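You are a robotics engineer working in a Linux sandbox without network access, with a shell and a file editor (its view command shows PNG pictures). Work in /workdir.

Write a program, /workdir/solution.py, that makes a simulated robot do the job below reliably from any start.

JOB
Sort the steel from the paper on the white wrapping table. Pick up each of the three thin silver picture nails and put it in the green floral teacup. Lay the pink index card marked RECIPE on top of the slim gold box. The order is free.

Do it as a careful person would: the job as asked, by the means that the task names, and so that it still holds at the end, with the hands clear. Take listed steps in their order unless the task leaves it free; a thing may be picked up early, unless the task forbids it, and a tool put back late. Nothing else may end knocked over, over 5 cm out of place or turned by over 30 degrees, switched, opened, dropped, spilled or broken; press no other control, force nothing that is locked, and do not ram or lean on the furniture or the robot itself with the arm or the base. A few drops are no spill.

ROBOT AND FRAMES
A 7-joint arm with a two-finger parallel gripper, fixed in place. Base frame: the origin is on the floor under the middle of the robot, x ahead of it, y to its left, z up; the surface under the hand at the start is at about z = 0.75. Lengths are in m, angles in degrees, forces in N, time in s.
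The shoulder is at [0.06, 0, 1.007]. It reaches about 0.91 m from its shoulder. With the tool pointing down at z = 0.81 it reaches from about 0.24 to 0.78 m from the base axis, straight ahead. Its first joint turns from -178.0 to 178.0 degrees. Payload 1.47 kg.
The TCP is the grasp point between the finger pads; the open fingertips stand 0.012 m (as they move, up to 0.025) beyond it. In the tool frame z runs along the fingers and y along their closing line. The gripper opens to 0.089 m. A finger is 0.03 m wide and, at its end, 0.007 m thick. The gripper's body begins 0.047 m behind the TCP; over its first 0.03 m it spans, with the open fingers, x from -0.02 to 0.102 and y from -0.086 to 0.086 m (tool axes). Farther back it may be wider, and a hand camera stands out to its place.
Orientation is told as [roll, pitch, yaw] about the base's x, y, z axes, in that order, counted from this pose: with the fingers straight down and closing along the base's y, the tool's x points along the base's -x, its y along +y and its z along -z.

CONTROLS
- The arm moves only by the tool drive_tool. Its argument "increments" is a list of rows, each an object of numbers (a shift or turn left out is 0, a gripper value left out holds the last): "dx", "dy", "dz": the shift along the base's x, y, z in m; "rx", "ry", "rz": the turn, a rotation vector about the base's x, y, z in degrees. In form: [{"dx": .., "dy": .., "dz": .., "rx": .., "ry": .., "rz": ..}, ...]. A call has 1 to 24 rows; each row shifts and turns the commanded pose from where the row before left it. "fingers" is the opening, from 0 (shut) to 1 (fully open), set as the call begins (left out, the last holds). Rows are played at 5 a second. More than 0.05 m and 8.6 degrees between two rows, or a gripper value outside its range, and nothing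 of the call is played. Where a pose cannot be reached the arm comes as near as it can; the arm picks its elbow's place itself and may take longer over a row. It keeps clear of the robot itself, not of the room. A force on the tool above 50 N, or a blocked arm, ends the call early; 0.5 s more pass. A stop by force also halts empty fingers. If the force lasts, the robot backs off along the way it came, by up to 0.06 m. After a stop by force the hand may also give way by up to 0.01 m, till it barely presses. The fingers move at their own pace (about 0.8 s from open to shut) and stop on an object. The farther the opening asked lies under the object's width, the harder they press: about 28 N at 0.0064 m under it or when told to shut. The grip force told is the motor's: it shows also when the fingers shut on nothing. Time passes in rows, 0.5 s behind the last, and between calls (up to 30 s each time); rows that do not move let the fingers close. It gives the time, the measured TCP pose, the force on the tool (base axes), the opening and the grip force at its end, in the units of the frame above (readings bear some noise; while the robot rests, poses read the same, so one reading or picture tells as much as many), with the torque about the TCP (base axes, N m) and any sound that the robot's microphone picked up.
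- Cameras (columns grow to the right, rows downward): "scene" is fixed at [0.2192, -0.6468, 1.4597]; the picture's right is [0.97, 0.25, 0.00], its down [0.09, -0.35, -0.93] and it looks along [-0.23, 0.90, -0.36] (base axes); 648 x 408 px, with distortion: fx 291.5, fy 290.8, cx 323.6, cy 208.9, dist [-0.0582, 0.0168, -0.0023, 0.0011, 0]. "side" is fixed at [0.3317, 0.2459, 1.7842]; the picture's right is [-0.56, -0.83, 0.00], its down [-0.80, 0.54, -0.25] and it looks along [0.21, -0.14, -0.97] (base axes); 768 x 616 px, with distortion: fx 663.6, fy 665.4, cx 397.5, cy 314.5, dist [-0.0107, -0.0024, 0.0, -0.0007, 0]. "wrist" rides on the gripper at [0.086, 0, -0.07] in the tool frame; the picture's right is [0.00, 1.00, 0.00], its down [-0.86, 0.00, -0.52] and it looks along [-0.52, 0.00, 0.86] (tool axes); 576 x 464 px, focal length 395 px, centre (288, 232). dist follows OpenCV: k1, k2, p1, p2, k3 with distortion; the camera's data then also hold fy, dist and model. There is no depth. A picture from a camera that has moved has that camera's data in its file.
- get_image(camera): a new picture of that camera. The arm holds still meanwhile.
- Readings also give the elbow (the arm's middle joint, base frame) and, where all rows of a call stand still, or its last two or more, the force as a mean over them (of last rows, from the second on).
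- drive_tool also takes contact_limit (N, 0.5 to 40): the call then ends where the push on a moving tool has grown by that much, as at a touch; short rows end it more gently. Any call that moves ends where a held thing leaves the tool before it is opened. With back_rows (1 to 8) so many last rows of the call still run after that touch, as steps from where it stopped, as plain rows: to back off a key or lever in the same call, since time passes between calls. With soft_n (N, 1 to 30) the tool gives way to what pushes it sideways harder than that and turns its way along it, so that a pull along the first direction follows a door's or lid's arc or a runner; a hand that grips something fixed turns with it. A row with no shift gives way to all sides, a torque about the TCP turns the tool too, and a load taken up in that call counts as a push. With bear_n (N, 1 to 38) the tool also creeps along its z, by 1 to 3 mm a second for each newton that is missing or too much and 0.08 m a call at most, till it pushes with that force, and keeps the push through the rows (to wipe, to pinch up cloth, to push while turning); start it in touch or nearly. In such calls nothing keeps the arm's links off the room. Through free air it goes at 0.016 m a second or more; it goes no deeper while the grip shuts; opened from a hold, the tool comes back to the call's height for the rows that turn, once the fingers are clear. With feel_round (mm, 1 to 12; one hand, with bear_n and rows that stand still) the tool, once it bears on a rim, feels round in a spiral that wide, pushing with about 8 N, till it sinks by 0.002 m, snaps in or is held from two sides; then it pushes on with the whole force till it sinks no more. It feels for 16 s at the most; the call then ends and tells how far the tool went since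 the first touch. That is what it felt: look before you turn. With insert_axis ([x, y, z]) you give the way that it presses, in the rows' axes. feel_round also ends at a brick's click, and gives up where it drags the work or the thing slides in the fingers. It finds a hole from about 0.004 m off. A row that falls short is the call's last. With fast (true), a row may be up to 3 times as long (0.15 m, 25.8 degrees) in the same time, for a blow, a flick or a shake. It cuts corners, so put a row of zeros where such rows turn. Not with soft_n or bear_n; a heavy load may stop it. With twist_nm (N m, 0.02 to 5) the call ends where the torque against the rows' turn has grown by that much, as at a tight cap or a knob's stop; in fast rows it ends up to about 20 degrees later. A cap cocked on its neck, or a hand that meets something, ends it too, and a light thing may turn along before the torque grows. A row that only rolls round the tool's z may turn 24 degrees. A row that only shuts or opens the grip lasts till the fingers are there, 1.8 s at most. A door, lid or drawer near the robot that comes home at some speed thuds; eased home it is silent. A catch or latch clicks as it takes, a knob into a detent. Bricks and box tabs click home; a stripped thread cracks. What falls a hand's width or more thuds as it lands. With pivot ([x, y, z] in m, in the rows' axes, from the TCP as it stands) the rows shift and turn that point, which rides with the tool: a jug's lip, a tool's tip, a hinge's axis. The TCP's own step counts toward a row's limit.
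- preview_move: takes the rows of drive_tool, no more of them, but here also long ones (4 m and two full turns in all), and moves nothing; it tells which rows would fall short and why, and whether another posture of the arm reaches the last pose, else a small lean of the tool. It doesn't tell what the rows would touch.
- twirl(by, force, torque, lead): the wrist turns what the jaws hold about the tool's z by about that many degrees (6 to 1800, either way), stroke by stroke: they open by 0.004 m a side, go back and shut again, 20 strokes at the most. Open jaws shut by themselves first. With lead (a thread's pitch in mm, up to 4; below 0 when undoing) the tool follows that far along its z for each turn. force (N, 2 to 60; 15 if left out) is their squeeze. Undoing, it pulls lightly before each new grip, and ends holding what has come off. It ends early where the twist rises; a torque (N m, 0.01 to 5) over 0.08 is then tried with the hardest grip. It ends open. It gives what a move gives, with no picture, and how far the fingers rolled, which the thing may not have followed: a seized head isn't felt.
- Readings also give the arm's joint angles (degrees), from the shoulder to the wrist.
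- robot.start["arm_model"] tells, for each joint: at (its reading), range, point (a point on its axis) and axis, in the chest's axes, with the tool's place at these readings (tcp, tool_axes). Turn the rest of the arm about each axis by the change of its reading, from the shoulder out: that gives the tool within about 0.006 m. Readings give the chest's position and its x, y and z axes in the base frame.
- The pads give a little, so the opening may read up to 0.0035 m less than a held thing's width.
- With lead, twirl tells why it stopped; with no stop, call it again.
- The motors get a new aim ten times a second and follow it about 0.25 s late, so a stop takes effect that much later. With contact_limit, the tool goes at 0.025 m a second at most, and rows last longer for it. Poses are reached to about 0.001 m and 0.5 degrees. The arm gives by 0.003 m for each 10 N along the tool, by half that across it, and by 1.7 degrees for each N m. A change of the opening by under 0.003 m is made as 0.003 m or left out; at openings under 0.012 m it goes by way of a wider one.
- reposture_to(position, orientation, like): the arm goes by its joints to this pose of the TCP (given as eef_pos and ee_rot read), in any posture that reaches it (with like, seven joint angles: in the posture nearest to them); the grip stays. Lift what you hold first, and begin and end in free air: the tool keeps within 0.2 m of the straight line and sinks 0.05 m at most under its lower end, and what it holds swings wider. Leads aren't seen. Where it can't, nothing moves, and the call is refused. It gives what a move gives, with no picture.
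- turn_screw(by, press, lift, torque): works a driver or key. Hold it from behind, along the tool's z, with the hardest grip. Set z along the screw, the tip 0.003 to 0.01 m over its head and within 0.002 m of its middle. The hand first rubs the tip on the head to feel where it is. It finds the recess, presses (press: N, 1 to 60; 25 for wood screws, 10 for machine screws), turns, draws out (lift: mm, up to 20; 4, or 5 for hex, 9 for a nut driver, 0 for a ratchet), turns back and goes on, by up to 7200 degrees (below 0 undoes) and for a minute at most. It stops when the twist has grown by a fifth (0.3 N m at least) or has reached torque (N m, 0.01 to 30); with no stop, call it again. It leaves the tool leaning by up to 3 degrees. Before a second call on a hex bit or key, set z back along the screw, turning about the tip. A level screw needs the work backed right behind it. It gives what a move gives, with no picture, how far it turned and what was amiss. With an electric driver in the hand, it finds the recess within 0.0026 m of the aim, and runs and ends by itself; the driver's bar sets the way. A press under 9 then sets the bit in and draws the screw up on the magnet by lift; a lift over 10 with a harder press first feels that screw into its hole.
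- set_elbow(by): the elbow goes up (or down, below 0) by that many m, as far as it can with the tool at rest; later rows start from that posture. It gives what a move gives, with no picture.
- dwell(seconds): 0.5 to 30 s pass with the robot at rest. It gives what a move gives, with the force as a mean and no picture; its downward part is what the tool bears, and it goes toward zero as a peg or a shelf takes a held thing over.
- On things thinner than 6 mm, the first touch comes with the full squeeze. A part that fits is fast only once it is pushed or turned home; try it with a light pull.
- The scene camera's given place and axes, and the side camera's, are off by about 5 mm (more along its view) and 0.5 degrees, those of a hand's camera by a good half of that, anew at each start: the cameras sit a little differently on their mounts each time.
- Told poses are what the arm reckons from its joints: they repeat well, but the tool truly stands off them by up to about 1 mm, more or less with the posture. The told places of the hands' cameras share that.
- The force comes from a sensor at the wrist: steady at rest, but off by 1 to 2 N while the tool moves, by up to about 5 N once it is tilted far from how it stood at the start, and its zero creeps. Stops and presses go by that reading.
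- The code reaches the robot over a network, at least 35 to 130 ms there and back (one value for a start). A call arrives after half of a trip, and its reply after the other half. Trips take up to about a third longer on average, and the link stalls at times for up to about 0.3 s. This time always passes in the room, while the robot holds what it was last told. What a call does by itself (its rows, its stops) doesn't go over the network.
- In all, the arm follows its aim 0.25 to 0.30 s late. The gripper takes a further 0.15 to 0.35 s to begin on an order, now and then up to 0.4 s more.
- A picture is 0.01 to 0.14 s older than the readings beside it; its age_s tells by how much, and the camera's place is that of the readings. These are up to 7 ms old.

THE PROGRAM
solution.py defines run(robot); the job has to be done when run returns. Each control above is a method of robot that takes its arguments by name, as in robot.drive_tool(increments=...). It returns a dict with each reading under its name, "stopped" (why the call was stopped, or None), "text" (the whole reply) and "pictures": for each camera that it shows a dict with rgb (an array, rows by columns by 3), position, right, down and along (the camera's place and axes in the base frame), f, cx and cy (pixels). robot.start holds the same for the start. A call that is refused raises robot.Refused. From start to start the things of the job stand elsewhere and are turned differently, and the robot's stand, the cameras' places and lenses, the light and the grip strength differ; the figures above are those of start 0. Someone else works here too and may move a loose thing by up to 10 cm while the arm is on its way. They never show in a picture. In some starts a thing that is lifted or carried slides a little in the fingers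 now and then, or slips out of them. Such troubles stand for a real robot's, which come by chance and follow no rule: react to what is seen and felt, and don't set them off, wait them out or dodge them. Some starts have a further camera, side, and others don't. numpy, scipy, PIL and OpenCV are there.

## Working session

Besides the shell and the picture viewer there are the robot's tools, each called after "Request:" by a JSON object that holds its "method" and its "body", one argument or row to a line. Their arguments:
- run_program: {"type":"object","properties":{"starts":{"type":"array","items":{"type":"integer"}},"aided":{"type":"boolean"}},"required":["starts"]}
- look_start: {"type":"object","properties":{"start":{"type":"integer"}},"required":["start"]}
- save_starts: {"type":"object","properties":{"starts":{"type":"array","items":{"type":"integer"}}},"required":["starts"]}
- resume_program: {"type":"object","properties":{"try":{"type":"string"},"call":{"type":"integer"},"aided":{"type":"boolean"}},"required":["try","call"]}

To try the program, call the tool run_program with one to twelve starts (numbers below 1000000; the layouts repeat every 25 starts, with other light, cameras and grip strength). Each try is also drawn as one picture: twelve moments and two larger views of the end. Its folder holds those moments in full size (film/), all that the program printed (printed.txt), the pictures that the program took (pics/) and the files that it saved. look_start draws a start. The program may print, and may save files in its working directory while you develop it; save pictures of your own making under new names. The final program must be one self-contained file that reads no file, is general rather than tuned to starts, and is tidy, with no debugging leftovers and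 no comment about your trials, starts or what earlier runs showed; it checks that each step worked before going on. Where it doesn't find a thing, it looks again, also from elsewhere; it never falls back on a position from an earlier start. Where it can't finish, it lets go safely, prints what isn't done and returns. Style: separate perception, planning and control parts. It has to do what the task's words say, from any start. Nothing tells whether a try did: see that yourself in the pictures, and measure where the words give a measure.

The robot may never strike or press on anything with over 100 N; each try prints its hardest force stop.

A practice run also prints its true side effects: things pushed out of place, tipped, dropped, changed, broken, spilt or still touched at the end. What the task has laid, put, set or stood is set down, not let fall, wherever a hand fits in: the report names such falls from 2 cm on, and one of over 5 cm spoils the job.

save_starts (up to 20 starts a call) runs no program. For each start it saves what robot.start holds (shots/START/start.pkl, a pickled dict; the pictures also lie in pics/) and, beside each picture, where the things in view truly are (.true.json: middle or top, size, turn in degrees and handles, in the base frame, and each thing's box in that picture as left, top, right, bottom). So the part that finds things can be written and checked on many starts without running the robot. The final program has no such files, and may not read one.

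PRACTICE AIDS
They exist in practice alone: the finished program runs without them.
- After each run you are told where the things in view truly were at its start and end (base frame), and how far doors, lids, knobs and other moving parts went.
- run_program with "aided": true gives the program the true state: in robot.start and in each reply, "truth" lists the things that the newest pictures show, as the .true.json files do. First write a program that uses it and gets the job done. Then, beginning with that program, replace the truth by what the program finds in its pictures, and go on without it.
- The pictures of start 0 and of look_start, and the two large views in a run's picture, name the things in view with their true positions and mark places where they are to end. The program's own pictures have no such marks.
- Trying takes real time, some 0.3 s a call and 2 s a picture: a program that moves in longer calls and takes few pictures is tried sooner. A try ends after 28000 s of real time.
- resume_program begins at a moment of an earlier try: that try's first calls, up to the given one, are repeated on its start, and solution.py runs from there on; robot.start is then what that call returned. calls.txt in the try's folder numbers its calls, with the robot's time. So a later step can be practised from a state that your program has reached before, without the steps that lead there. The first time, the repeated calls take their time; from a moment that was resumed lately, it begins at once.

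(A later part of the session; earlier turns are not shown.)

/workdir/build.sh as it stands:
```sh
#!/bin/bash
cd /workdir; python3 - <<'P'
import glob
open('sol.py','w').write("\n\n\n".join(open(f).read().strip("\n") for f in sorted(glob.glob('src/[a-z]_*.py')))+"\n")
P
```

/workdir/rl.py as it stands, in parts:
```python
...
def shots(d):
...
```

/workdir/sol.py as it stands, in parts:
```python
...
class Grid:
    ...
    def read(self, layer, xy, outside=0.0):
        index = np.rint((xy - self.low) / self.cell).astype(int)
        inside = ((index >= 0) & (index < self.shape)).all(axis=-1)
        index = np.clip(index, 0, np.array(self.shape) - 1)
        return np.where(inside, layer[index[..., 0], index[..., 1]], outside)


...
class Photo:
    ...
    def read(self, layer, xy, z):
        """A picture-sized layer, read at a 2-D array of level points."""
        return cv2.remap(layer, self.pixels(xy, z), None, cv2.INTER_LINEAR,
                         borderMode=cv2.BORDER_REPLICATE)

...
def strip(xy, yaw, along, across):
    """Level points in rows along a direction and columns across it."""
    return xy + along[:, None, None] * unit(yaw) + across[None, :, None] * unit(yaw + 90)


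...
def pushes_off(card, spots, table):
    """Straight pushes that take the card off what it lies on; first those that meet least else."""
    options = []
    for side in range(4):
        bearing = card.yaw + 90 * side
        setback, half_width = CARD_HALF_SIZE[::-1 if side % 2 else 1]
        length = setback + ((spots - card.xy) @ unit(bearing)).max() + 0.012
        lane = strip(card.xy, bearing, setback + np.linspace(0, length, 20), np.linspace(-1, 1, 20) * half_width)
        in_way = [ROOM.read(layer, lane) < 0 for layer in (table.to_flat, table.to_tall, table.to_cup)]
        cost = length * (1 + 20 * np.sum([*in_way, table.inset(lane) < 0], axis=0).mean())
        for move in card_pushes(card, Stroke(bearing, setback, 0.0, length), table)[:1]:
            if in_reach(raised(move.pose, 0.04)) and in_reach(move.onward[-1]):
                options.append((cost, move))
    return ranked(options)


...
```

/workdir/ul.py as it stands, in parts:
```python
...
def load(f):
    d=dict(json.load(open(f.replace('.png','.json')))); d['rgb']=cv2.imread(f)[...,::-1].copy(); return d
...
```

```bash
cd /workdir && sed -n 189,330p runs/023_start207/log.txt | cut -c1-260 | grep -v "   pic$" | grep -v "reposture" | awk 'NR<=110'
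```

```text
DROP [0.628, 0.313] -14.376470329673147
> check_card []
> look_for ['card']
130    t210 12  [0.2375, 0.3487, 0.9159] [0.0, 31.0, -117.0] F [0.3, 0.1, -0.6] w 0.0888 q [66, -27, -4, 165, -8, 11, 6]  
       T [('nail', [0.61, 0.11, 0.765], -176.0, 90), ('acup', [0.601, 0.099, 0.778], -157.0, 0), ('nail', [0.611, 0.103, 0.759], 22.0, 13), ('nail', [0.62, 0.106, 0.782], -173.0, 44), ('card', [0.603, 0.317, 0.755], -13.0, 0), (' box', [0.795, -0.007, 0.758], 
132    t211 3  [0.2338, 0.3407, 1.0254] [-0.0, 31.0, -117.0] F [0.0, 0.3, -0.7] w 0.0888 q [68, -42, -5, 155, -5, 36, 4]  
134    t213 3  [0.2371, 0.3479, 0.9157] [-0.0, 31.0, -117.0] F [0.0, -0.1, -0.5] w 0.0888 q [66, -27, -4, 165, -6, 12, 4]  
       T [('nail', [0.61, 0.11, 0.765], -176.0, 90), ('acup', [0.601, 0.099, 0.778], -157.0, 0), ('nail', [0.611, 0.103, 0.759], 22.0, 13), ('nail', [0.62, 0.106, 0.782], -173.0, 44), ('card', [0.603, 0.317, 0.755], -13.0, 0), (' box', [0.795, -0.007, 0.758], 
> survey []
136    t214 3  [0.1414, 0.3016, 0.9853] [0.0, 31.0, -105.0] F [0.2, -0.5, -0.3] w 0.0888 q [77, -60, -2, 170, -4, 40, 3]  
138    t216 5  [0.3063, 0.1925, 0.9854] [-1.0, 31.0, -142.0] F [0.4, -0.4, -0.5] w 0.0888 q [47, -61, -10, 169, -14, 41, 9]  
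140    t218 5  [0.3718, 0.0107, 0.9871] [1.0, 31.0, -178.0] F [-0.1, 0.1, -0.2] w 0.0888 q [17, -62, -15, 168, -23, 43, 17]  
142    t220 5  [0.3153, -0.1789, 0.9844] [-0.0, 31.0, 144.0] F [-0.5, -0.3, 0.0] w 0.0888 q [-13, -64, -22, 168, -34, 46, 24]  
144    t222 8  [0.6177, -0.1692, 0.9859] [0.0, 31.0, 163.0] F [-0.1, 0.0, -0.5] w 0.0888 q [20, 4, -38, 123, 6, 24, -4]  
147    t226 7  [0.6335, 0.1011, 0.9864] [-0.0, 31.0, -170.0] F [0.4, -0.3, -0.5] w 0.0888 q [10, 3, 0, 123, 0, 24, 0]  
149    t228 7  [0.5246, 0.3506, 0.985] [0.0, 31.0, -143.0] F [0.2, -0.1, -0.5] w 0.0888 q [23, 3, 14, 123, -2, 23, 2]  
151    t230 7  [0.316, 0.5226, 0.9862] [-0.0, 31.0, -116.0] F [0.2, 0.2, -0.4] w 0.0888 q [36, 3, 28, 123, -3, 23, 2]  
< survey {'cup': ([0.613, 0.104], 205.0, 0.078, 0.055), 'box': ([0.797, -0.008], -54.0, 0.125, 0.823), 'card': ([0.604, 0.317], -12.1, 0.127, 0.948), 'edge': ([0.235, 0.45], -0.0, 0.36, 314.0), 'nails': [], 'cal': [-0.0004, 0.001, -0.0019]}
154    t238 8  [0.5542, 0.2886, 0.9155] [-0.0, 31.0, -150.0] F [-0.2, 0.3, -0.7] w 0.0888 q [35, 8, -4, 130, 3, 12, -2]  
       T [('nail', [0.61, 0.11, 0.765], -176.0, 90), ('acup', [0.601, 0.099, 0.778], -157.0, 0), ('nail', [0.611, 0.103, 0.759], 22.0, 13), ('nail', [0.62, 0.106, 0.782], -173.0, 44), ('card', [0.603, 0.317, 0.755], -13.0, 0), (' box', [0.795, -0.007, 0.758], 
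< look_for (([0.613, 0.104], 205.0, 0.078, 0.055), ([0.604, 0.316], -12.8, 0.127, 0.96))
> dock_card []
> free_card []
> push_off []
157    t242 9 {'fingers': 0.5} [0.6882, 0.2975, 0.8144] [0.0, 0.0, 167.0] F [0.0, -0.2, -0.1] w 0.0446 q [31, 57, -10, 56, 9, 67, 34]  
158    t243 4  [0.6218, 0.3238, 0.8132] [0.0, 0.0, 167.0] F [0.3, -0.4, -0.4] w 0.0446 q [38, 45, -12, 78, 10, 58, 38]  
159    t246 9 {'contact_limit': 1.5} [0.6217, 0.3261, 0.7803] [0.0, 0.0, 167.0] F [0.3, -0.4, 0.5] w 0.0446 q [38, 48, -11, 78, 10, 54, 37] stopped in row 9: the force on the tool changed by as much as was asked; the commanded pose now lies on the ro 
160    t246 1  [0.6213, 0.3245, 0.7937] [-0.0, -0.0, 167.0] F [0.1, -0.4, 0.0] w 0.0446 q [38, 46, -11, 79, 10, 55, 37]  
161    t248 4  [0.688, 0.2969, 0.7932] [0.0, 0.0, 167.0] F [0.2, -0.4, -0.4] w 0.0446 q [31, 59, -11, 57, 10, 65, 34]  
162    t249 3 {'contact_limit': 1.5} [0.6881, 0.2973, 0.78] [-0.0, -0.0, 167.0] F [0.1, -0.4, 0.0] w 0.0446 q [31, 60, -10, 58, 10, 64, 34]  
163    t252 12 {'contact_limit': 4} [0.6344, 0.3092, 0.7796] [-0.0, -0.0, 167.0] F [0.0, 0.0, 0.0] w 0.0446 q [36, 49, -11, 78, 10, 55, 36] stopped in row 6: the force on the tool changed by as much as was asked; the commanded pose now lies on the ro 
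164    t254 4  [0.6349, 0.3094, 0.8546] [-0.0, -0.0, 167.0] F [0.0, -0.5, -0.8] w 0.0446 q [36, 43, -11, 74, 9, 63, 37]  
> survey []
165    t259 13 {'fingers': 1.0} [0.1919, 0.2833, 1.0264] [0.0, 31.0, -115.0] F [0.0, 0.1, -0.2] w 0.0884 q [70, -61, -4, 163, -7, 47, 5]  
167    t260 5  [0.3357, 0.1464, 1.026] [-0.0, 31.0, -152.0] F [0.2, 0.1, -0.6] w 0.0884 q [43, -62, -12, 163, -19, 49, 15]  
169    t262 5  [0.3694, -0.0433, 1.0261] [0.0, 31.0, 172.0] F [0.5, 0.1, -0.4] w 0.0884 q [16, -64, -20, 162, -29, 52, 23]  
171    t264 5  [0.2803, -0.221, 1.0255] [0.0, 31.0, 135.0] F [-0.1, -0.2, 0.2] w 0.0884 q [-11, -68, -26, 161, -40, 58, 31]  
174    t267 8  [0.5792, -0.2641, 1.0247] [0.0, 31.0, 153.0] F [0.0, -0.2, -0.4] w 0.0884 q [36, 1, -63, 119, 2, 29, -1]  
177    t272 7  [0.643, 0.0004, 1.0264] [0.0, 31.0, 180.0] F [-0.4, -0.1, -0.1] w 0.0884 q [17, 0, -17, 119, 0, 30, 1]  
179    t274 7  [0.5782, 0.2636, 1.0254] [0.0, 31.0, -153.0] F [0.3, -0.5, -0.6] w 0.0884 q [29, 0, -2, 120, 0, 29, 0]  
181    t276 7  [0.4019, 0.4716, 1.0259] [-0.0, 31.0, -126.0] F [-0.2, 0.2, -0.4] w 0.0884 q [42, 0, 12, 119, 0, 30, -1]  
< survey {'cup': ([0.614, 0.102], 200.0, 0.078, 0.043), 'box': ([0.797, -0.009], -54.0, 0.125, 0.893), 'card': ([0.567, 0.329], -16.8, 0.127, 0.936), 'edge': ([0.235, 0.444], -0.0, 0.36, 257.0), 'nails': [], 'cal': [-0.0004, 0.001, -0.0019]}
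> look_for ['card']
183    t282 6  [0.5197, 0.2979, 0.9147] [-0.0, 31.0, -147.0] F [0.0, 0.1, -0.6] w 0.0884 q [30, 4, 2, 135, 0, 10, 0]  
       T [('nail', [0.61, 0.11, 0.765], -176.0, 90), ('acup', [0.601, 0.099, 0.778], -157.0, 0), ('nail', [0.611, 0.103, 0.759], 22.0, 13), ('nail', [0.62, 0.106, 0.782], -173.0, 44), ('card', [0.565, 0.329, 0.755], -16.0, 0), (' box', [0.795, -0.007, 0.758], 
< look_for (([0.614, 0.102], 200.0, 0.078, 0.043), ([0.566, 0.328], -15.9, 0.127, 0.961))
> push_off []
186    t286 9 {'fingers': 0.5} [0.6489, 0.3052, 0.8139] [0.0, 0.0, 164.0] F [0.2, -0.2, -0.4] w 0.0446 q [32, 48, -7, 72, 6, 60, 40]  
187    t287 3  [0.5954, 0.3244, 0.814] [-0.0, 0.0, 164.0] F [0.0, -0.4, -0.1] w 0.0446 q [37, 40, -7, 86, 6, 54, 44]  
188    t290 9 {'contact_limit': 1.5} [0.5949, 0.3248, 0.7801] [-0.0, 0.0, 164.0] F [0.1, -0.2, 0.8] w 0.0446 q [37, 43, -7, 87, 6, 50, 44] stopped in row 9: the force on the tool changed by as much as was asked; the commanded pose now lies on the ro 
189    t290 1  [0.5948, 0.3241, 0.7931] [0.0, -0.0, 164.0] F [0.0, -0.1, -0.5] w 0.0446 q [36, 42, -7, 87, 6, 52, 43]  
190    t292 3  [0.6489, 0.305, 0.7953] [0.0, -0.0, 164.0] F [0.1, 0.2, -0.2] w 0.0446 q [32, 50, -7, 73, 6, 58, 40]  
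191    t293 4 {'contact_limit': 1.5} [0.6487, 0.3047, 0.7784] [0.0, -0.0, 164.0] F [0.2, 0.1, -0.3] w 0.0446 q [32, 51, -7, 73, 6, 56, 40]  
192    t297 9 {'contact_limit': 4} [0.5709, 0.3273, 0.7792] [1.0, 0.0, 164.0] F [0.0, 0.0, 0.2] w 0.0446 q [38, 40, -7, 93, 5, 48, 45] stopped in row 9: the force on the tool changed by as much as was asked; the commanded pose now lies on the ro 
193    t299 4  [0.5714, 0.3267, 0.8553] [0.0, 0.0, 164.0] F [0.1, -0.4, -0.5] w 0.0446 q [38, 33, -7, 91, 4, 57, 46]  
> survey []
194    t302 11 {'fingers': 1.0} [0.2392, 0.2567, 1.0053] [0.0, 31.0, -125.0] F [0.8, 0.1, -0.5] w 0.0888 q [62, -61, -7, 166, -10, 44, 7]  
196    t303 5  [0.3569, 0.0954, 1.0073] [-0.0, 31.0, -162.0] F [-0.4, 0.0, -0.6] w 0.0888 q [32, -62, -14, 166, -20, 46, 15]  
198    t305 5  [0.357, -0.096, 1.0055] [0.0, 31.0, 162.0] F [-0.2, -0.1, -0.9] w 0.0888 q [5, -64, -21, 165, -31, 49, 24]  
200    t308 5  [0.24, -0.2562, 1.0042] [0.0, 31.0, 125.0] F [-0.2, -0.4, -0.5] w 0.0888 q [-22, -68, -28, 164, -42, 55, 31]  
203    t310 8  [0.525, -0.3521, 1.0075] [0.0, 31.0, 143.0] F [-0.4, -0.6, -0.3] w 0.0888 q [24, 3, -62, 121, 6, 26, -4]  
206    t315 8  [0.6323, -0.1015, 1.0055] [0.0, 31.0, 170.0] F [-0.4, 0.0, -0.8] w 0.0888 q [-23, 1, 13, 122, 0, 26, 0]  
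208    t317 8  [0.6175, 0.1699, 1.0064] [0.0, 31.0, -163.0] F [-0.4, 0.3, -0.7] w 0.0888 q [-8, 2, 25, 121, -2, 27, 2]  
211    t322 7  [0.4794, 0.4053, 1.0057] [0.0, 31.0, -136.0] F [0.0, 0.0, -1.2] w 0.0888 q [7, 2, 38, 121, -3, 27, 2]  
< survey {'cup': ([0.613, 0.104], 205.0, 0.078, 0.056), 'box': ([0.796, -0.01], -53.7, 0.125, 0.875), 'card': ([0.5, 0.342], -10.4, 0.127, 0.934), 'edge': ([0.233, 0.415], -0.0, 0.246, 135.0), 'nails': [], 'cal': [-0.0004, 0.001, -0.0019]}
> look_for ['card']
214    t330 4  [0.4557, 0.3064, 0.9163] [0.0, 31.0, -142.0] F [0.1, -0.1, -0.4] w 0.0888 q [28, -4, 10, 145, 3, 9, -3]  
       T [('nail', [0.61, 0.11, 0.765], -176.0, 90), ('acup', [0.601, 0.099, 0.778], -157.0, 0), ('nail', [0.611, 0.103, 0.759], 22.0, 13), ('nail', [0.62, 0.106, 0.782], -173.0, 44), ('card', [0.498, 0.342, 0.755], -11.0, 4), (' box', [0.795, -0.007, 0.758], 
< look_for (([0.613, 0.104], 205.0, 0.078, 0.056), ([0.5, 0.341], -10.9, 0.127, 0.964))
> push_off []
217    t333 9 {'fingers': 0.5} [0.5831, 0.3262, 0.8131] [0.0, 0.0, 169.0] F [0.1, -0.3, -0.2] w 0.0446 q [26, 38, 8, 89, -6, 53, 47]  
218    t335 2  [0.5552, 0.3223, 0.8125] [-0.0, -0.0, 169.0] F [0.2, -0.3, -0.1] w 0.0446 q [26, 33, 8, 98, -6, 49, 48]  
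219    t337 9 {'contact_limit': 1.5} [0.5556, 0.3235, 0.7802] [-0.0, -0.0, 169.0] F [-0.2, -0.4, 0.5] w 0.0446 q [26, 37, 8, 98, -6, 46, 48] stopped in row 9: the force on the tool changed by as much as was asked; the commanded pose now lies on the ro 
220    t338 1  [0.5549, 0.3229, 0.7935] [0.0, 0.0, 169.0] F [0.1, -0.2, -0.1] w 0.0446 q [27, 35, 8, 98, -6, 48, 48]  
221    t339 2  [0.5843, 0.3254, 0.7944] [-0.0, 0.0, 169.0] F [0.0, -0.2, -0.2] w 0.0446 q [26, 40, 7, 90, -6, 50, 46]  
222    t340 3 {'contact_limit': 1.5} [0.5836, 0.3251, 0.7794] [-0.0, 0.0, 169.0] F [0.1, -0.3, 0.0] w 0.0446 q [26, 41, 7, 91, -6, 48, 46]  
223    t342 3 {'contact_limit': 4} [0.5555, 0.3305, 0.7786] [0.0, -0.0, 169.0] F [-0.2, 0.1, 0.0] w 0.0446 q [28, 38, 7, 96, -6, 47, 49]  
224    t344 4  [0.5559, 0.3301, 0.8559] [0.0, -0.0, 169.0] F [0.2, -0.5, -0.1] w 0.0446 q [27, 31, 8, 94, -5, 56, 48]  
> survey []
225    t347 13 {'fingers': 1.0} [0.1408, 0.3011, 0.9861] [-0.0, 31.0, -105.0] F [0.1, 0.1, -0.6] w 0.0888 q [68, -61, 7, 169, 11, 41, -8]  
227    t349 5  [0.3071, 0.193, 0.9859] [0.0, 31.0, -142.0] F [-0.1, 0.1, -0.4] w 0.0888 q [37, -60, 1, 170, 2, 40, -1]  
229    t351 5  [0.3718, 0.0106, 0.9856] [-0.0, 31.0, -178.0] F [0.1, -0.2, -0.5] w 0.0888 q [7, -61, -6, 169, -8, 40, 6]  
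231    t353 5  [0.3158, -0.179, 0.9857] [0.0, 31.0, 145.0] F [-0.5, -0.1, -0.2] w 0.0888 q [-19, -62, -17, 169, -25, 43, 18]  
233    t356 8  [0.6158, -0.1711, 0.9871] [-0.0, 31.0, 163.0] F [-0.2, -0.5, -0.4] w 0.0888 q [7, 3, -25, 123, 4, 23, -3]  
235    t358 8  [0.6336, 0.102, 0.9851] [0.0, 31.0, -170.0] F [0.1, -0.2, -0.7] w 0.0888 q [20, 3, -10, 123, 1, 23, 0]  
237    t361 7  [0.5262, 0.3504, 0.9856] [0.0, 31.0, -143.0] F [0.3, -0.2, -0.5] w 0.0888 q [33, 3, 4, 123, -1, 23, 1]  
239    t364 7  [0.3146, 0.5229, 0.9853] [0.0, 31.0, -116.0] F [0.1, 0.0, -0.4] w 0.0888 q [46, 3, 18, 123, -2, 23, 2]  
< survey {'cup': ([0.613, 0.103], 200.0, 0.078, 0.054), 'box': ([0.796, -0.008], -54.1, 0.125, 0.829), 'card': ([0.479, 0.344], -11.5, 0.127, 0.95), 'edge': ([0.235, 0.45], -0.0, 0.36, 311.0), 'nails': [], 'cal': [-0.0004, 0.001, -0.0019]}
> look_for ['card']
241    t371 7  [0.4358, 0.3095, 0.9161] [-0.0, 31.0, -140.0] F [0.1, 0.2, -0.5] w 0.0888 q [34, -7, 7, 148, 5, 8, -4]  
       T [('nail', [0.61, 0.11, 0.765], -176.0, 90), ('acup', [0.601, 0.099, 0.778], -157.0, 0), ('nail', [0.611, 0.103, 0.759], 22.0, 13), ('nail', [0.62, 0.106, 0.782], -173.0, 44), ('card', [0.478, 0.345, 0.754], -11.0, 3), (' box', [0.795, -0.007, 0.758], 
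< look_for (([0.613, 0.103], 200.0, 0.078, 0.054), ([0.48, 0.345], -11.1, 0.127, 0.965))
FLAT freed [(' card', [0.478, 0.345, 0.754], -11.0, 3), ('blank', [0.55, 0.52, 0.753], 180.0, 0), ('blank', [0.625, 0.51, 0.753], -150.0, 0), ('blank', [0.7, 0.5, 0.753], -120.0, 0), ('elets', [0.79, 0.245, 0.756], 180.0, 0), ('elets', [0.79, 0.275, 0.756], 18
> push [[78.933, 0.038, 7.0, 0.204]]
244    t375 9 {'fingers': 0.5} [0.4684, 0.2854, 0.8031] [-0.0, -0.0, -101.0] F [0.1, 0.0, -0.1] w 0.0439 q [40, 19, -6, 121, 3, 40, -46]  
```

```bash
cd /workdir && sed -n 177,228p runs/023_start223/log.txt | cut -c1-300 | grep -v "   pic$"
```

```text
DROP [0.502, 0.36] -14.944218350973244
> check_card []
> look_for ['card']
121    t184 12  [0.1959, 0.3729, 0.9162] [0.0, 31.0, -110.0] F [1.0, 0.8, 0.0] w 0.0884 q [69, -26, 1, 164, 1, 10, 0]  
       T [('nail', [0.466, 0.212, 0.765], 33.0, 30), ('acup', [0.46, 0.201, 0.778], -105.0, 0), ('nail', [0.464, 0.213, 0.759], -149.0, 13), ('nail', [0.473, 0.207, 0.782], -33.0, 45), ('card', [0.479, 0.369, 0.754], -16.0, 3), (' box', [0.745, 0.043, 0.758], -54.0, 0), (' tag', [0.55, 0.35, 0.752],
123    t185 3  [0.1919, 0.366, 1.026] [-0.0, 31.0, -110.0] F [0.9, 0.9, 0.0] w 0.0884 q [69, -40, 1, 154, 1, 35, -1]  
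125    t188 7  [0.4401, 0.33, 0.9149] [0.0, 31.0, -139.0] F [0.4, 0.2, 0.0] w 0.0884 q [49, -4, -8, 144, -3, 9, 2]  
       T [('nail', [0.466, 0.212, 0.765], 33.0, 30), ('acup', [0.46, 0.201, 0.778], -105.0, 0), ('nail', [0.464, 0.213, 0.759], -149.0, 13), ('nail', [0.473, 0.207, 0.782], -33.0, 45), ('card', [0.479, 0.369, 0.754], -16.0, 3), (' box', [0.745, 0.043, 0.758], -54.0, 0), (' tag', [0.55, 0.35, 0.752],
< look_for (([0.464, 0.211], 255.0, 0.078, 0.051), ([0.481, 0.368], -16.2, 0.127, 0.966))
> dock_card []
> free_card []
> push_off []
128    t191 10 {'fingers': 0.5} [0.5622, 0.3433, 0.8126] [0.0, -0.0, 164.0] F [-0.3, 0.1, -0.8] w 0.0448 q [42, 37, -10, 92, 7, 52, 46]  
129    t192 2  [0.5435, 0.3723, 0.8142] [-0.0, 0.0, 164.0] F [-0.3, -0.1, -0.7] w 0.0448 q [45, 37, -9, 92, 7, 52, 50]  
130    t194 9 {'contact_limit': 1.5} [0.5429, 0.372, 0.7776] [-0.0, 0.0, 164.0] F [-0.1, 0.0, 0.2] w 0.0448 q [45, 40, -9, 92, 8, 48, 49] stopped in row 9: the force on the tool changed by as much as was asked; the commanded pose now lies on the ro 
131    t195 1  [0.5428, 0.3723, 0.7908] [0.0, 0.0, 164.0] F [-0.1, 0.2, -0.3] w 0.0448 q [45, 39, -9, 92, 7, 49, 49]  
132    t196 2  [0.5627, 0.3442, 0.7914] [-0.0, -0.0, 164.0] F [-0.1, 0.0, -0.6] w 0.0448 q [42, 39, -9, 92, 8, 49, 46]  
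133    t198 3 {'contact_limit': 1.5} [0.5628, 0.3433, 0.7775] [-0.0, 0.0, 164.0] F [0.2, 0.2, 0.1] w 0.0448 q [42, 40, -9, 93, 8, 48, 46] stopped in row 3: the force on the tool changed by as much as was asked; the commanded pose now lies on the ro 
< push_off RAISED Setback('something lies behind the card')
> recover []
134    t199 4  [0.5636, 0.3433, 0.8559] [-0.0, 0.0, 164.0] F [0.0, 0.0, -0.5] w 0.0448 q [42, 33, -10, 90, 6, 57, 47]  
> survey []
135    t202 13 {'fingers': 1.0} [0.1404, 0.3015, 0.9847] [0.0, 32.0, -105.0] F [0.5, 0.6, 0.7] w 0.0887 q [80, -61, -5, 170, -7, 39, 5]  
137    t204 5  [0.3064, 0.1918, 0.9868] [-0.0, 31.0, -142.0] F [0.5, 0.1, -0.1] w 0.0887 q [49, -61, -12, 169, -17, 42, 12]  
139    t206 5  [0.3723, 0.0113, 0.9861] [0.0, 31.0, -178.0] F [0.6, -0.2, -0.2] w 0.0887 q [20, -63, -18, 168, -28, 44, 21]  
141    t208 5  [0.3156, -0.1795, 0.9858] [-0.0, 31.0, 145.0] F [0.1, -0.8, -0.5] w 0.0887 q [-9, -65, -26, 168, -38, 48, 27]  
142 reposture_to REFUSED it found no way there; nothing moved
144    t210 8  [0.6174, -0.1697, 0.9851] [0.0, 31.0, 163.0] F [1.3, -0.7, 0.1] w 0.0887 q [30, 5, -48, 123, 7, 24, -5]  
145    t212 reposture_to  [0.6171, -0.1697, 0.9848] [0.0, 30.0, 163.0] F [0.2, -0.6, -1.0] w 0.0887 q [-15, 3, -2, 123, -1, 24, 1]  
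147    t214 7  [0.6345, 0.1012, 0.9856] [0.0, 31.0, -170.0] F [0.0, -0.8, -0.3] w 0.0887 q [0, 3, 11, 123, -2, 23, 2]  
149    t217 7  [0.5249, 0.3496, 0.986] [-0.0, 31.0, -143.0] F [0.6, 0.0, -0.1] w 0.0887 q [13, 3, 24, 124, -2, 22, 1]  
151    t220 7  [0.3156, 0.5239, 0.9857] [0.0, 31.0, -116.0] F [0.6, 0.6, 0.2] w 0.0887 q [28, 4, 36, 123, -5, 23, 3]  
152    t221 reposture_to  [0.3153, 0.5241, 0.9859] [0.0, 31.0, -116.0] F [0.3, 0.5, 0.1] w 0.0887 q [63, 3, 1, 123, 0, 23, -1]  
< survey {'cup': ([0.464, 0.212], 260.0, 0.078, 0.055), 'box': ([0.746, 0.043], -53.2, 0.125, 0.716), 'card': ([0.399, 0.401], -17.2, 0.127, 0.963), 'edge': ([0.185, 0.45], -0.6, 0.36, 237.0), 'nails': [], 'cal': [0.0026, 0.0011, 0.0007]}
> look_for ['card']
154    t228 5  [0.3625, 0.3579, 0.9162] [0.0, 31.0, -130.0] F [0.3, 0.1, 0.2] w 0.0887 q [53, -10, -3, 151, -3, 8, 2]  
       T [('nail', [0.466, 0.212, 0.765], 33.0, 30), ('acup', [0.46, 0.201, 0.778], -105.0, 0), ('nail', [0.464, 0.213, 0.759], -149.0, 13), ('nail', [0.473, 0.207, 0.782], -33.0, 45), ('card', [0.397, 0.403, 0.751], -17.0, 0), (' box', [0.745, 0.043, 0.758], -54.0, 0), (' tag', [0.55, 0.35, 0.752],
< look_for (([0.464, 0.212], 260.0, 0.078, 0.055), ([0.398, 0.401], -17.6, 0.127, 0.972))
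FLAT freed [(' card', [0.397, 0.403, 0.751], -17.0, 0), ('blank', [0.5, 0.57, 0.753], 180.0, 0), ('elets', [0.74, 0.295, 0.756], 180.0, 0), ('elets', [0.74, 0.325, 0.756], 180.0, 0), ('t tag', [0.55, 0.35, 0.752], -90.0, 0), ('t tag', [0.55, 0.41, 0.752], -84.0, 0), ('t tag', [0.66, 0.38, 0.752], -7
> push [[162.37, 0.064, 2.0, 0.186]]
```

```bash
cd /workdir && python3 - <<'E'
import pickle
S=pickle.load(open('runs/023_start207/shots.pkl','rb'))
last=None
for s in S:
    if s['n']<120 or not s['truth']: continue
    row=[(t['name'][-8:],t['centre'],t.get('yaw'),t.get('tilt')) for t in s['truth'] if 'centre' in t and (t['name'].endswith('tag') or 'index' in t['name']) and t['centre'][0]<0.69]
    if row!=last and len(row)>=2: print(s['n'],row)
    last=row
for s in S:
    for t in s['truth'] or []:
        if t['name'].endswith('tag'): print(t); break
    else: continue
    break
E
grep -n "side effect\|Side effect" -r runs/023_start207/*.txt | head
```

```text
131 [('dex card', [0.603, 0.317, 0.755], -13.0, 0), ('gift tag', [0.6, 0.36, 0.752], -84.0, 0), ('gift tag', [0.6, 0.3, 0.752], -90.0, 0)]
135 [('dex card', [0.603, 0.317, 0.755], -13.0, 0), ('gift tag', [0.6, 0.36, 0.752], -84.0, 0), ('gift tag', [0.6, 0.3, 0.752], -90.0, 0)]
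139 [('dex card', [0.603, 0.317, 0.755], -13.0, 0), ('gift tag', [0.6, 0.3, 0.752], -90.0, 0), ('gift tag', [0.6, 0.36, 0.752], -84.0, 0)]
141 [('dex card', [0.603, 0.317, 0.755], -13.0, 0), ('gift tag', [0.6, 0.3, 0.752], -90.0, 0)]
148 [('dex card', [0.603, 0.317, 0.755], -13.0, 0), ('gift tag', [0.6, 0.3, 0.752], -90.0, 0), ('gift tag', [0.6, 0.36, 0.752], -84.0, 0)]
150 [('dex card', [0.603, 0.317, 0.755], -13.0, 0), ('gift tag', [0.6, 0.36, 0.752], -84.0, 0), ('gift tag', [0.6, 0.3, 0.752], -90.0, 0)]
155 [('dex card', [0.603, 0.317, 0.755], -13.0, 0), ('gift tag', [0.6, 0.3, 0.752], -90.0, 0), ('gift tag', [0.6, 0.36, 0.752], -84.0, 0)]
168 [('dex card', [0.565, 0.329, 0.755], -16.0, 0), ('gift tag', [0.585, 0.302, 0.752], -88.0, 0), ('gift tag', [0.596, 0.361, 0.752], -84.0, 0)]
178 [('dex card', [0.565, 0.329, 0.755], -16.0, 0), ('gift tag', [0.585, 0.302, 0.752], -88.0, 0)]
180 [('dex card', [0.565, 0.329, 0.755], -16.0, 0), ('gift tag', [0.585, 0.302, 0.752], -88.0, 0), ('gift tag', [0.596, 0.361, 0.752], -84.0, 0)]
182 [('dex card', [0.565, 0.329, 0.755], -16.0, 0), ('gift tag', [0.596, 0.361, 0.752], -84.0, 0), ('gift tag', [0.585, 0.302, 0.752], -88.0, 0)]
184 [('dex card', [0.565, 0.329, 0.755], -16.0, 0), ('gift tag', [0.585, 0.302, 0.752], -88.0, 0), ('gift tag', [0.596, 0.361, 0.752], -84.0, 0)]
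195 [('dex card', [0.498, 0.342, 0.755], -11.0, 4), ('gift tag', [0.543, 0.313, 0.752], -91.0, 0), ('gift tag', [0.586, 0.363, 0.752], -87.0, 0)]
210 [('dex card', [0.498, 0.342, 0.755], -11.0, 4), ('gift tag', [0.543, 0.313, 0.752], -91.0, 0), ('gift tag', [0.586, 0.363, 0.752], -87.0, 0)]
228 [('dex card', [0.478, 0.345, 0.754], -11.0, 3), ('gift tag', [0.543, 0.313, 0.752], -91.0, 0), ('gift tag', [0.586, 0.363, 0.752], -87.0, 0)]
230 [('dex card', [0.478, 0.345, 0.754], -11.0, 3), ('gift tag', [0.543, 0.313, 0.752], -91.0, 0)]
236 [('dex card', [0.478, 0.345, 0.754], -11.0, 3), ('gift tag', [0.543, 0.313, 0.752], -91.0, 0), ('gift tag', [0.586, 0.363, 0.752], -87.0, 0)]
250 [('dex card', [0.383, 0.497, 0.751], 71.0, 0), ('gift tag', [0.587, 0.366, 0.752], -91.0, 0), ('gift tag', [0.562, 0.319, 0.752], -97.0, 0)]
258 [('dex card', [0.387, 0.514, 0.751], 73.0, 0), ('gift tag', [0.587, 0.366, 0.752], -91.0, 0), ('gift tag', [0.562, 0.319, 0.752], -97.0, 0)]
266 [('dex card', [0.271, 0.428, 0.751], 16.0, 0), ('gift tag', [0.562, 0.319, 0.752], -97.0, 0), ('gift tag', [0.587, 0.366, 0.752], -91.0, 0)]
274 [('dex card', [0.411, 0.334, 0.751], 90.0, 0), ('gift tag', [0.562, 0.319, 0.752], -97.0, 0), ('gift tag', [0.587, 0.366, 0.752], -91.0, 0)]
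282 [('dex card', [0.277, 0.466, 0.751], 161.0, 0), ('gift tag', [0.562, 0.319, 0.752], -97.0, 0), ('gift tag', [0.587, 0.366, 0.752], -91.0, 0)]
291 [('dex card', [0.282, 0.507, 0.751], 178.0, 0), ('gift tag', [0.562, 0.319, 0.752], -97.0, 0), ('gift tag', [0.587, 0.366, 0.752], -91.0, 0)]
299 [('dex card', [0.265, 0.507, 0.751], 180.0, 0), ('gift tag', [0.562, 0.319, 0.752], -97.0, 0), ('gift tag', [0.587, 0.366, 0.752], -91.0, 0)]
{'name': 'wooden gift tag', 'centre': [0.6, 0.3, 0.752], 'size': [0.046, 0.084, 0.004], 'yaw': -90.0, 'tilt': 0, 'foot_top_z': [0.75, 0.754]}
```

```bash
cd /workdir && python3 - <<'E'
p='src/f_plan.py'
s=open(p).read()
old="""        lane = strip(card.xy, bearing, setback + np.linspace(0, length, 20), np.linspace(-1, 1, 20) * half_width)
"""
new="""        along, across = setback + np.linspace(0, length, 20), np.linspace(-half_width, half_width, 20)
        lane = strip(card.xy, bearing, along, across)
"""
assert old in s
open(p,'w').write(s.replace(old,new))
E
./build.sh; python3 lint.py; cp sol.py solution.py; python3 -c "import ast;ast.parse(open('solution.py').read());print('ok')"; grep -n "open(\|pickle\|truth" solution.py
```

```text
lines 1579 over110 0
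[]
ok
```

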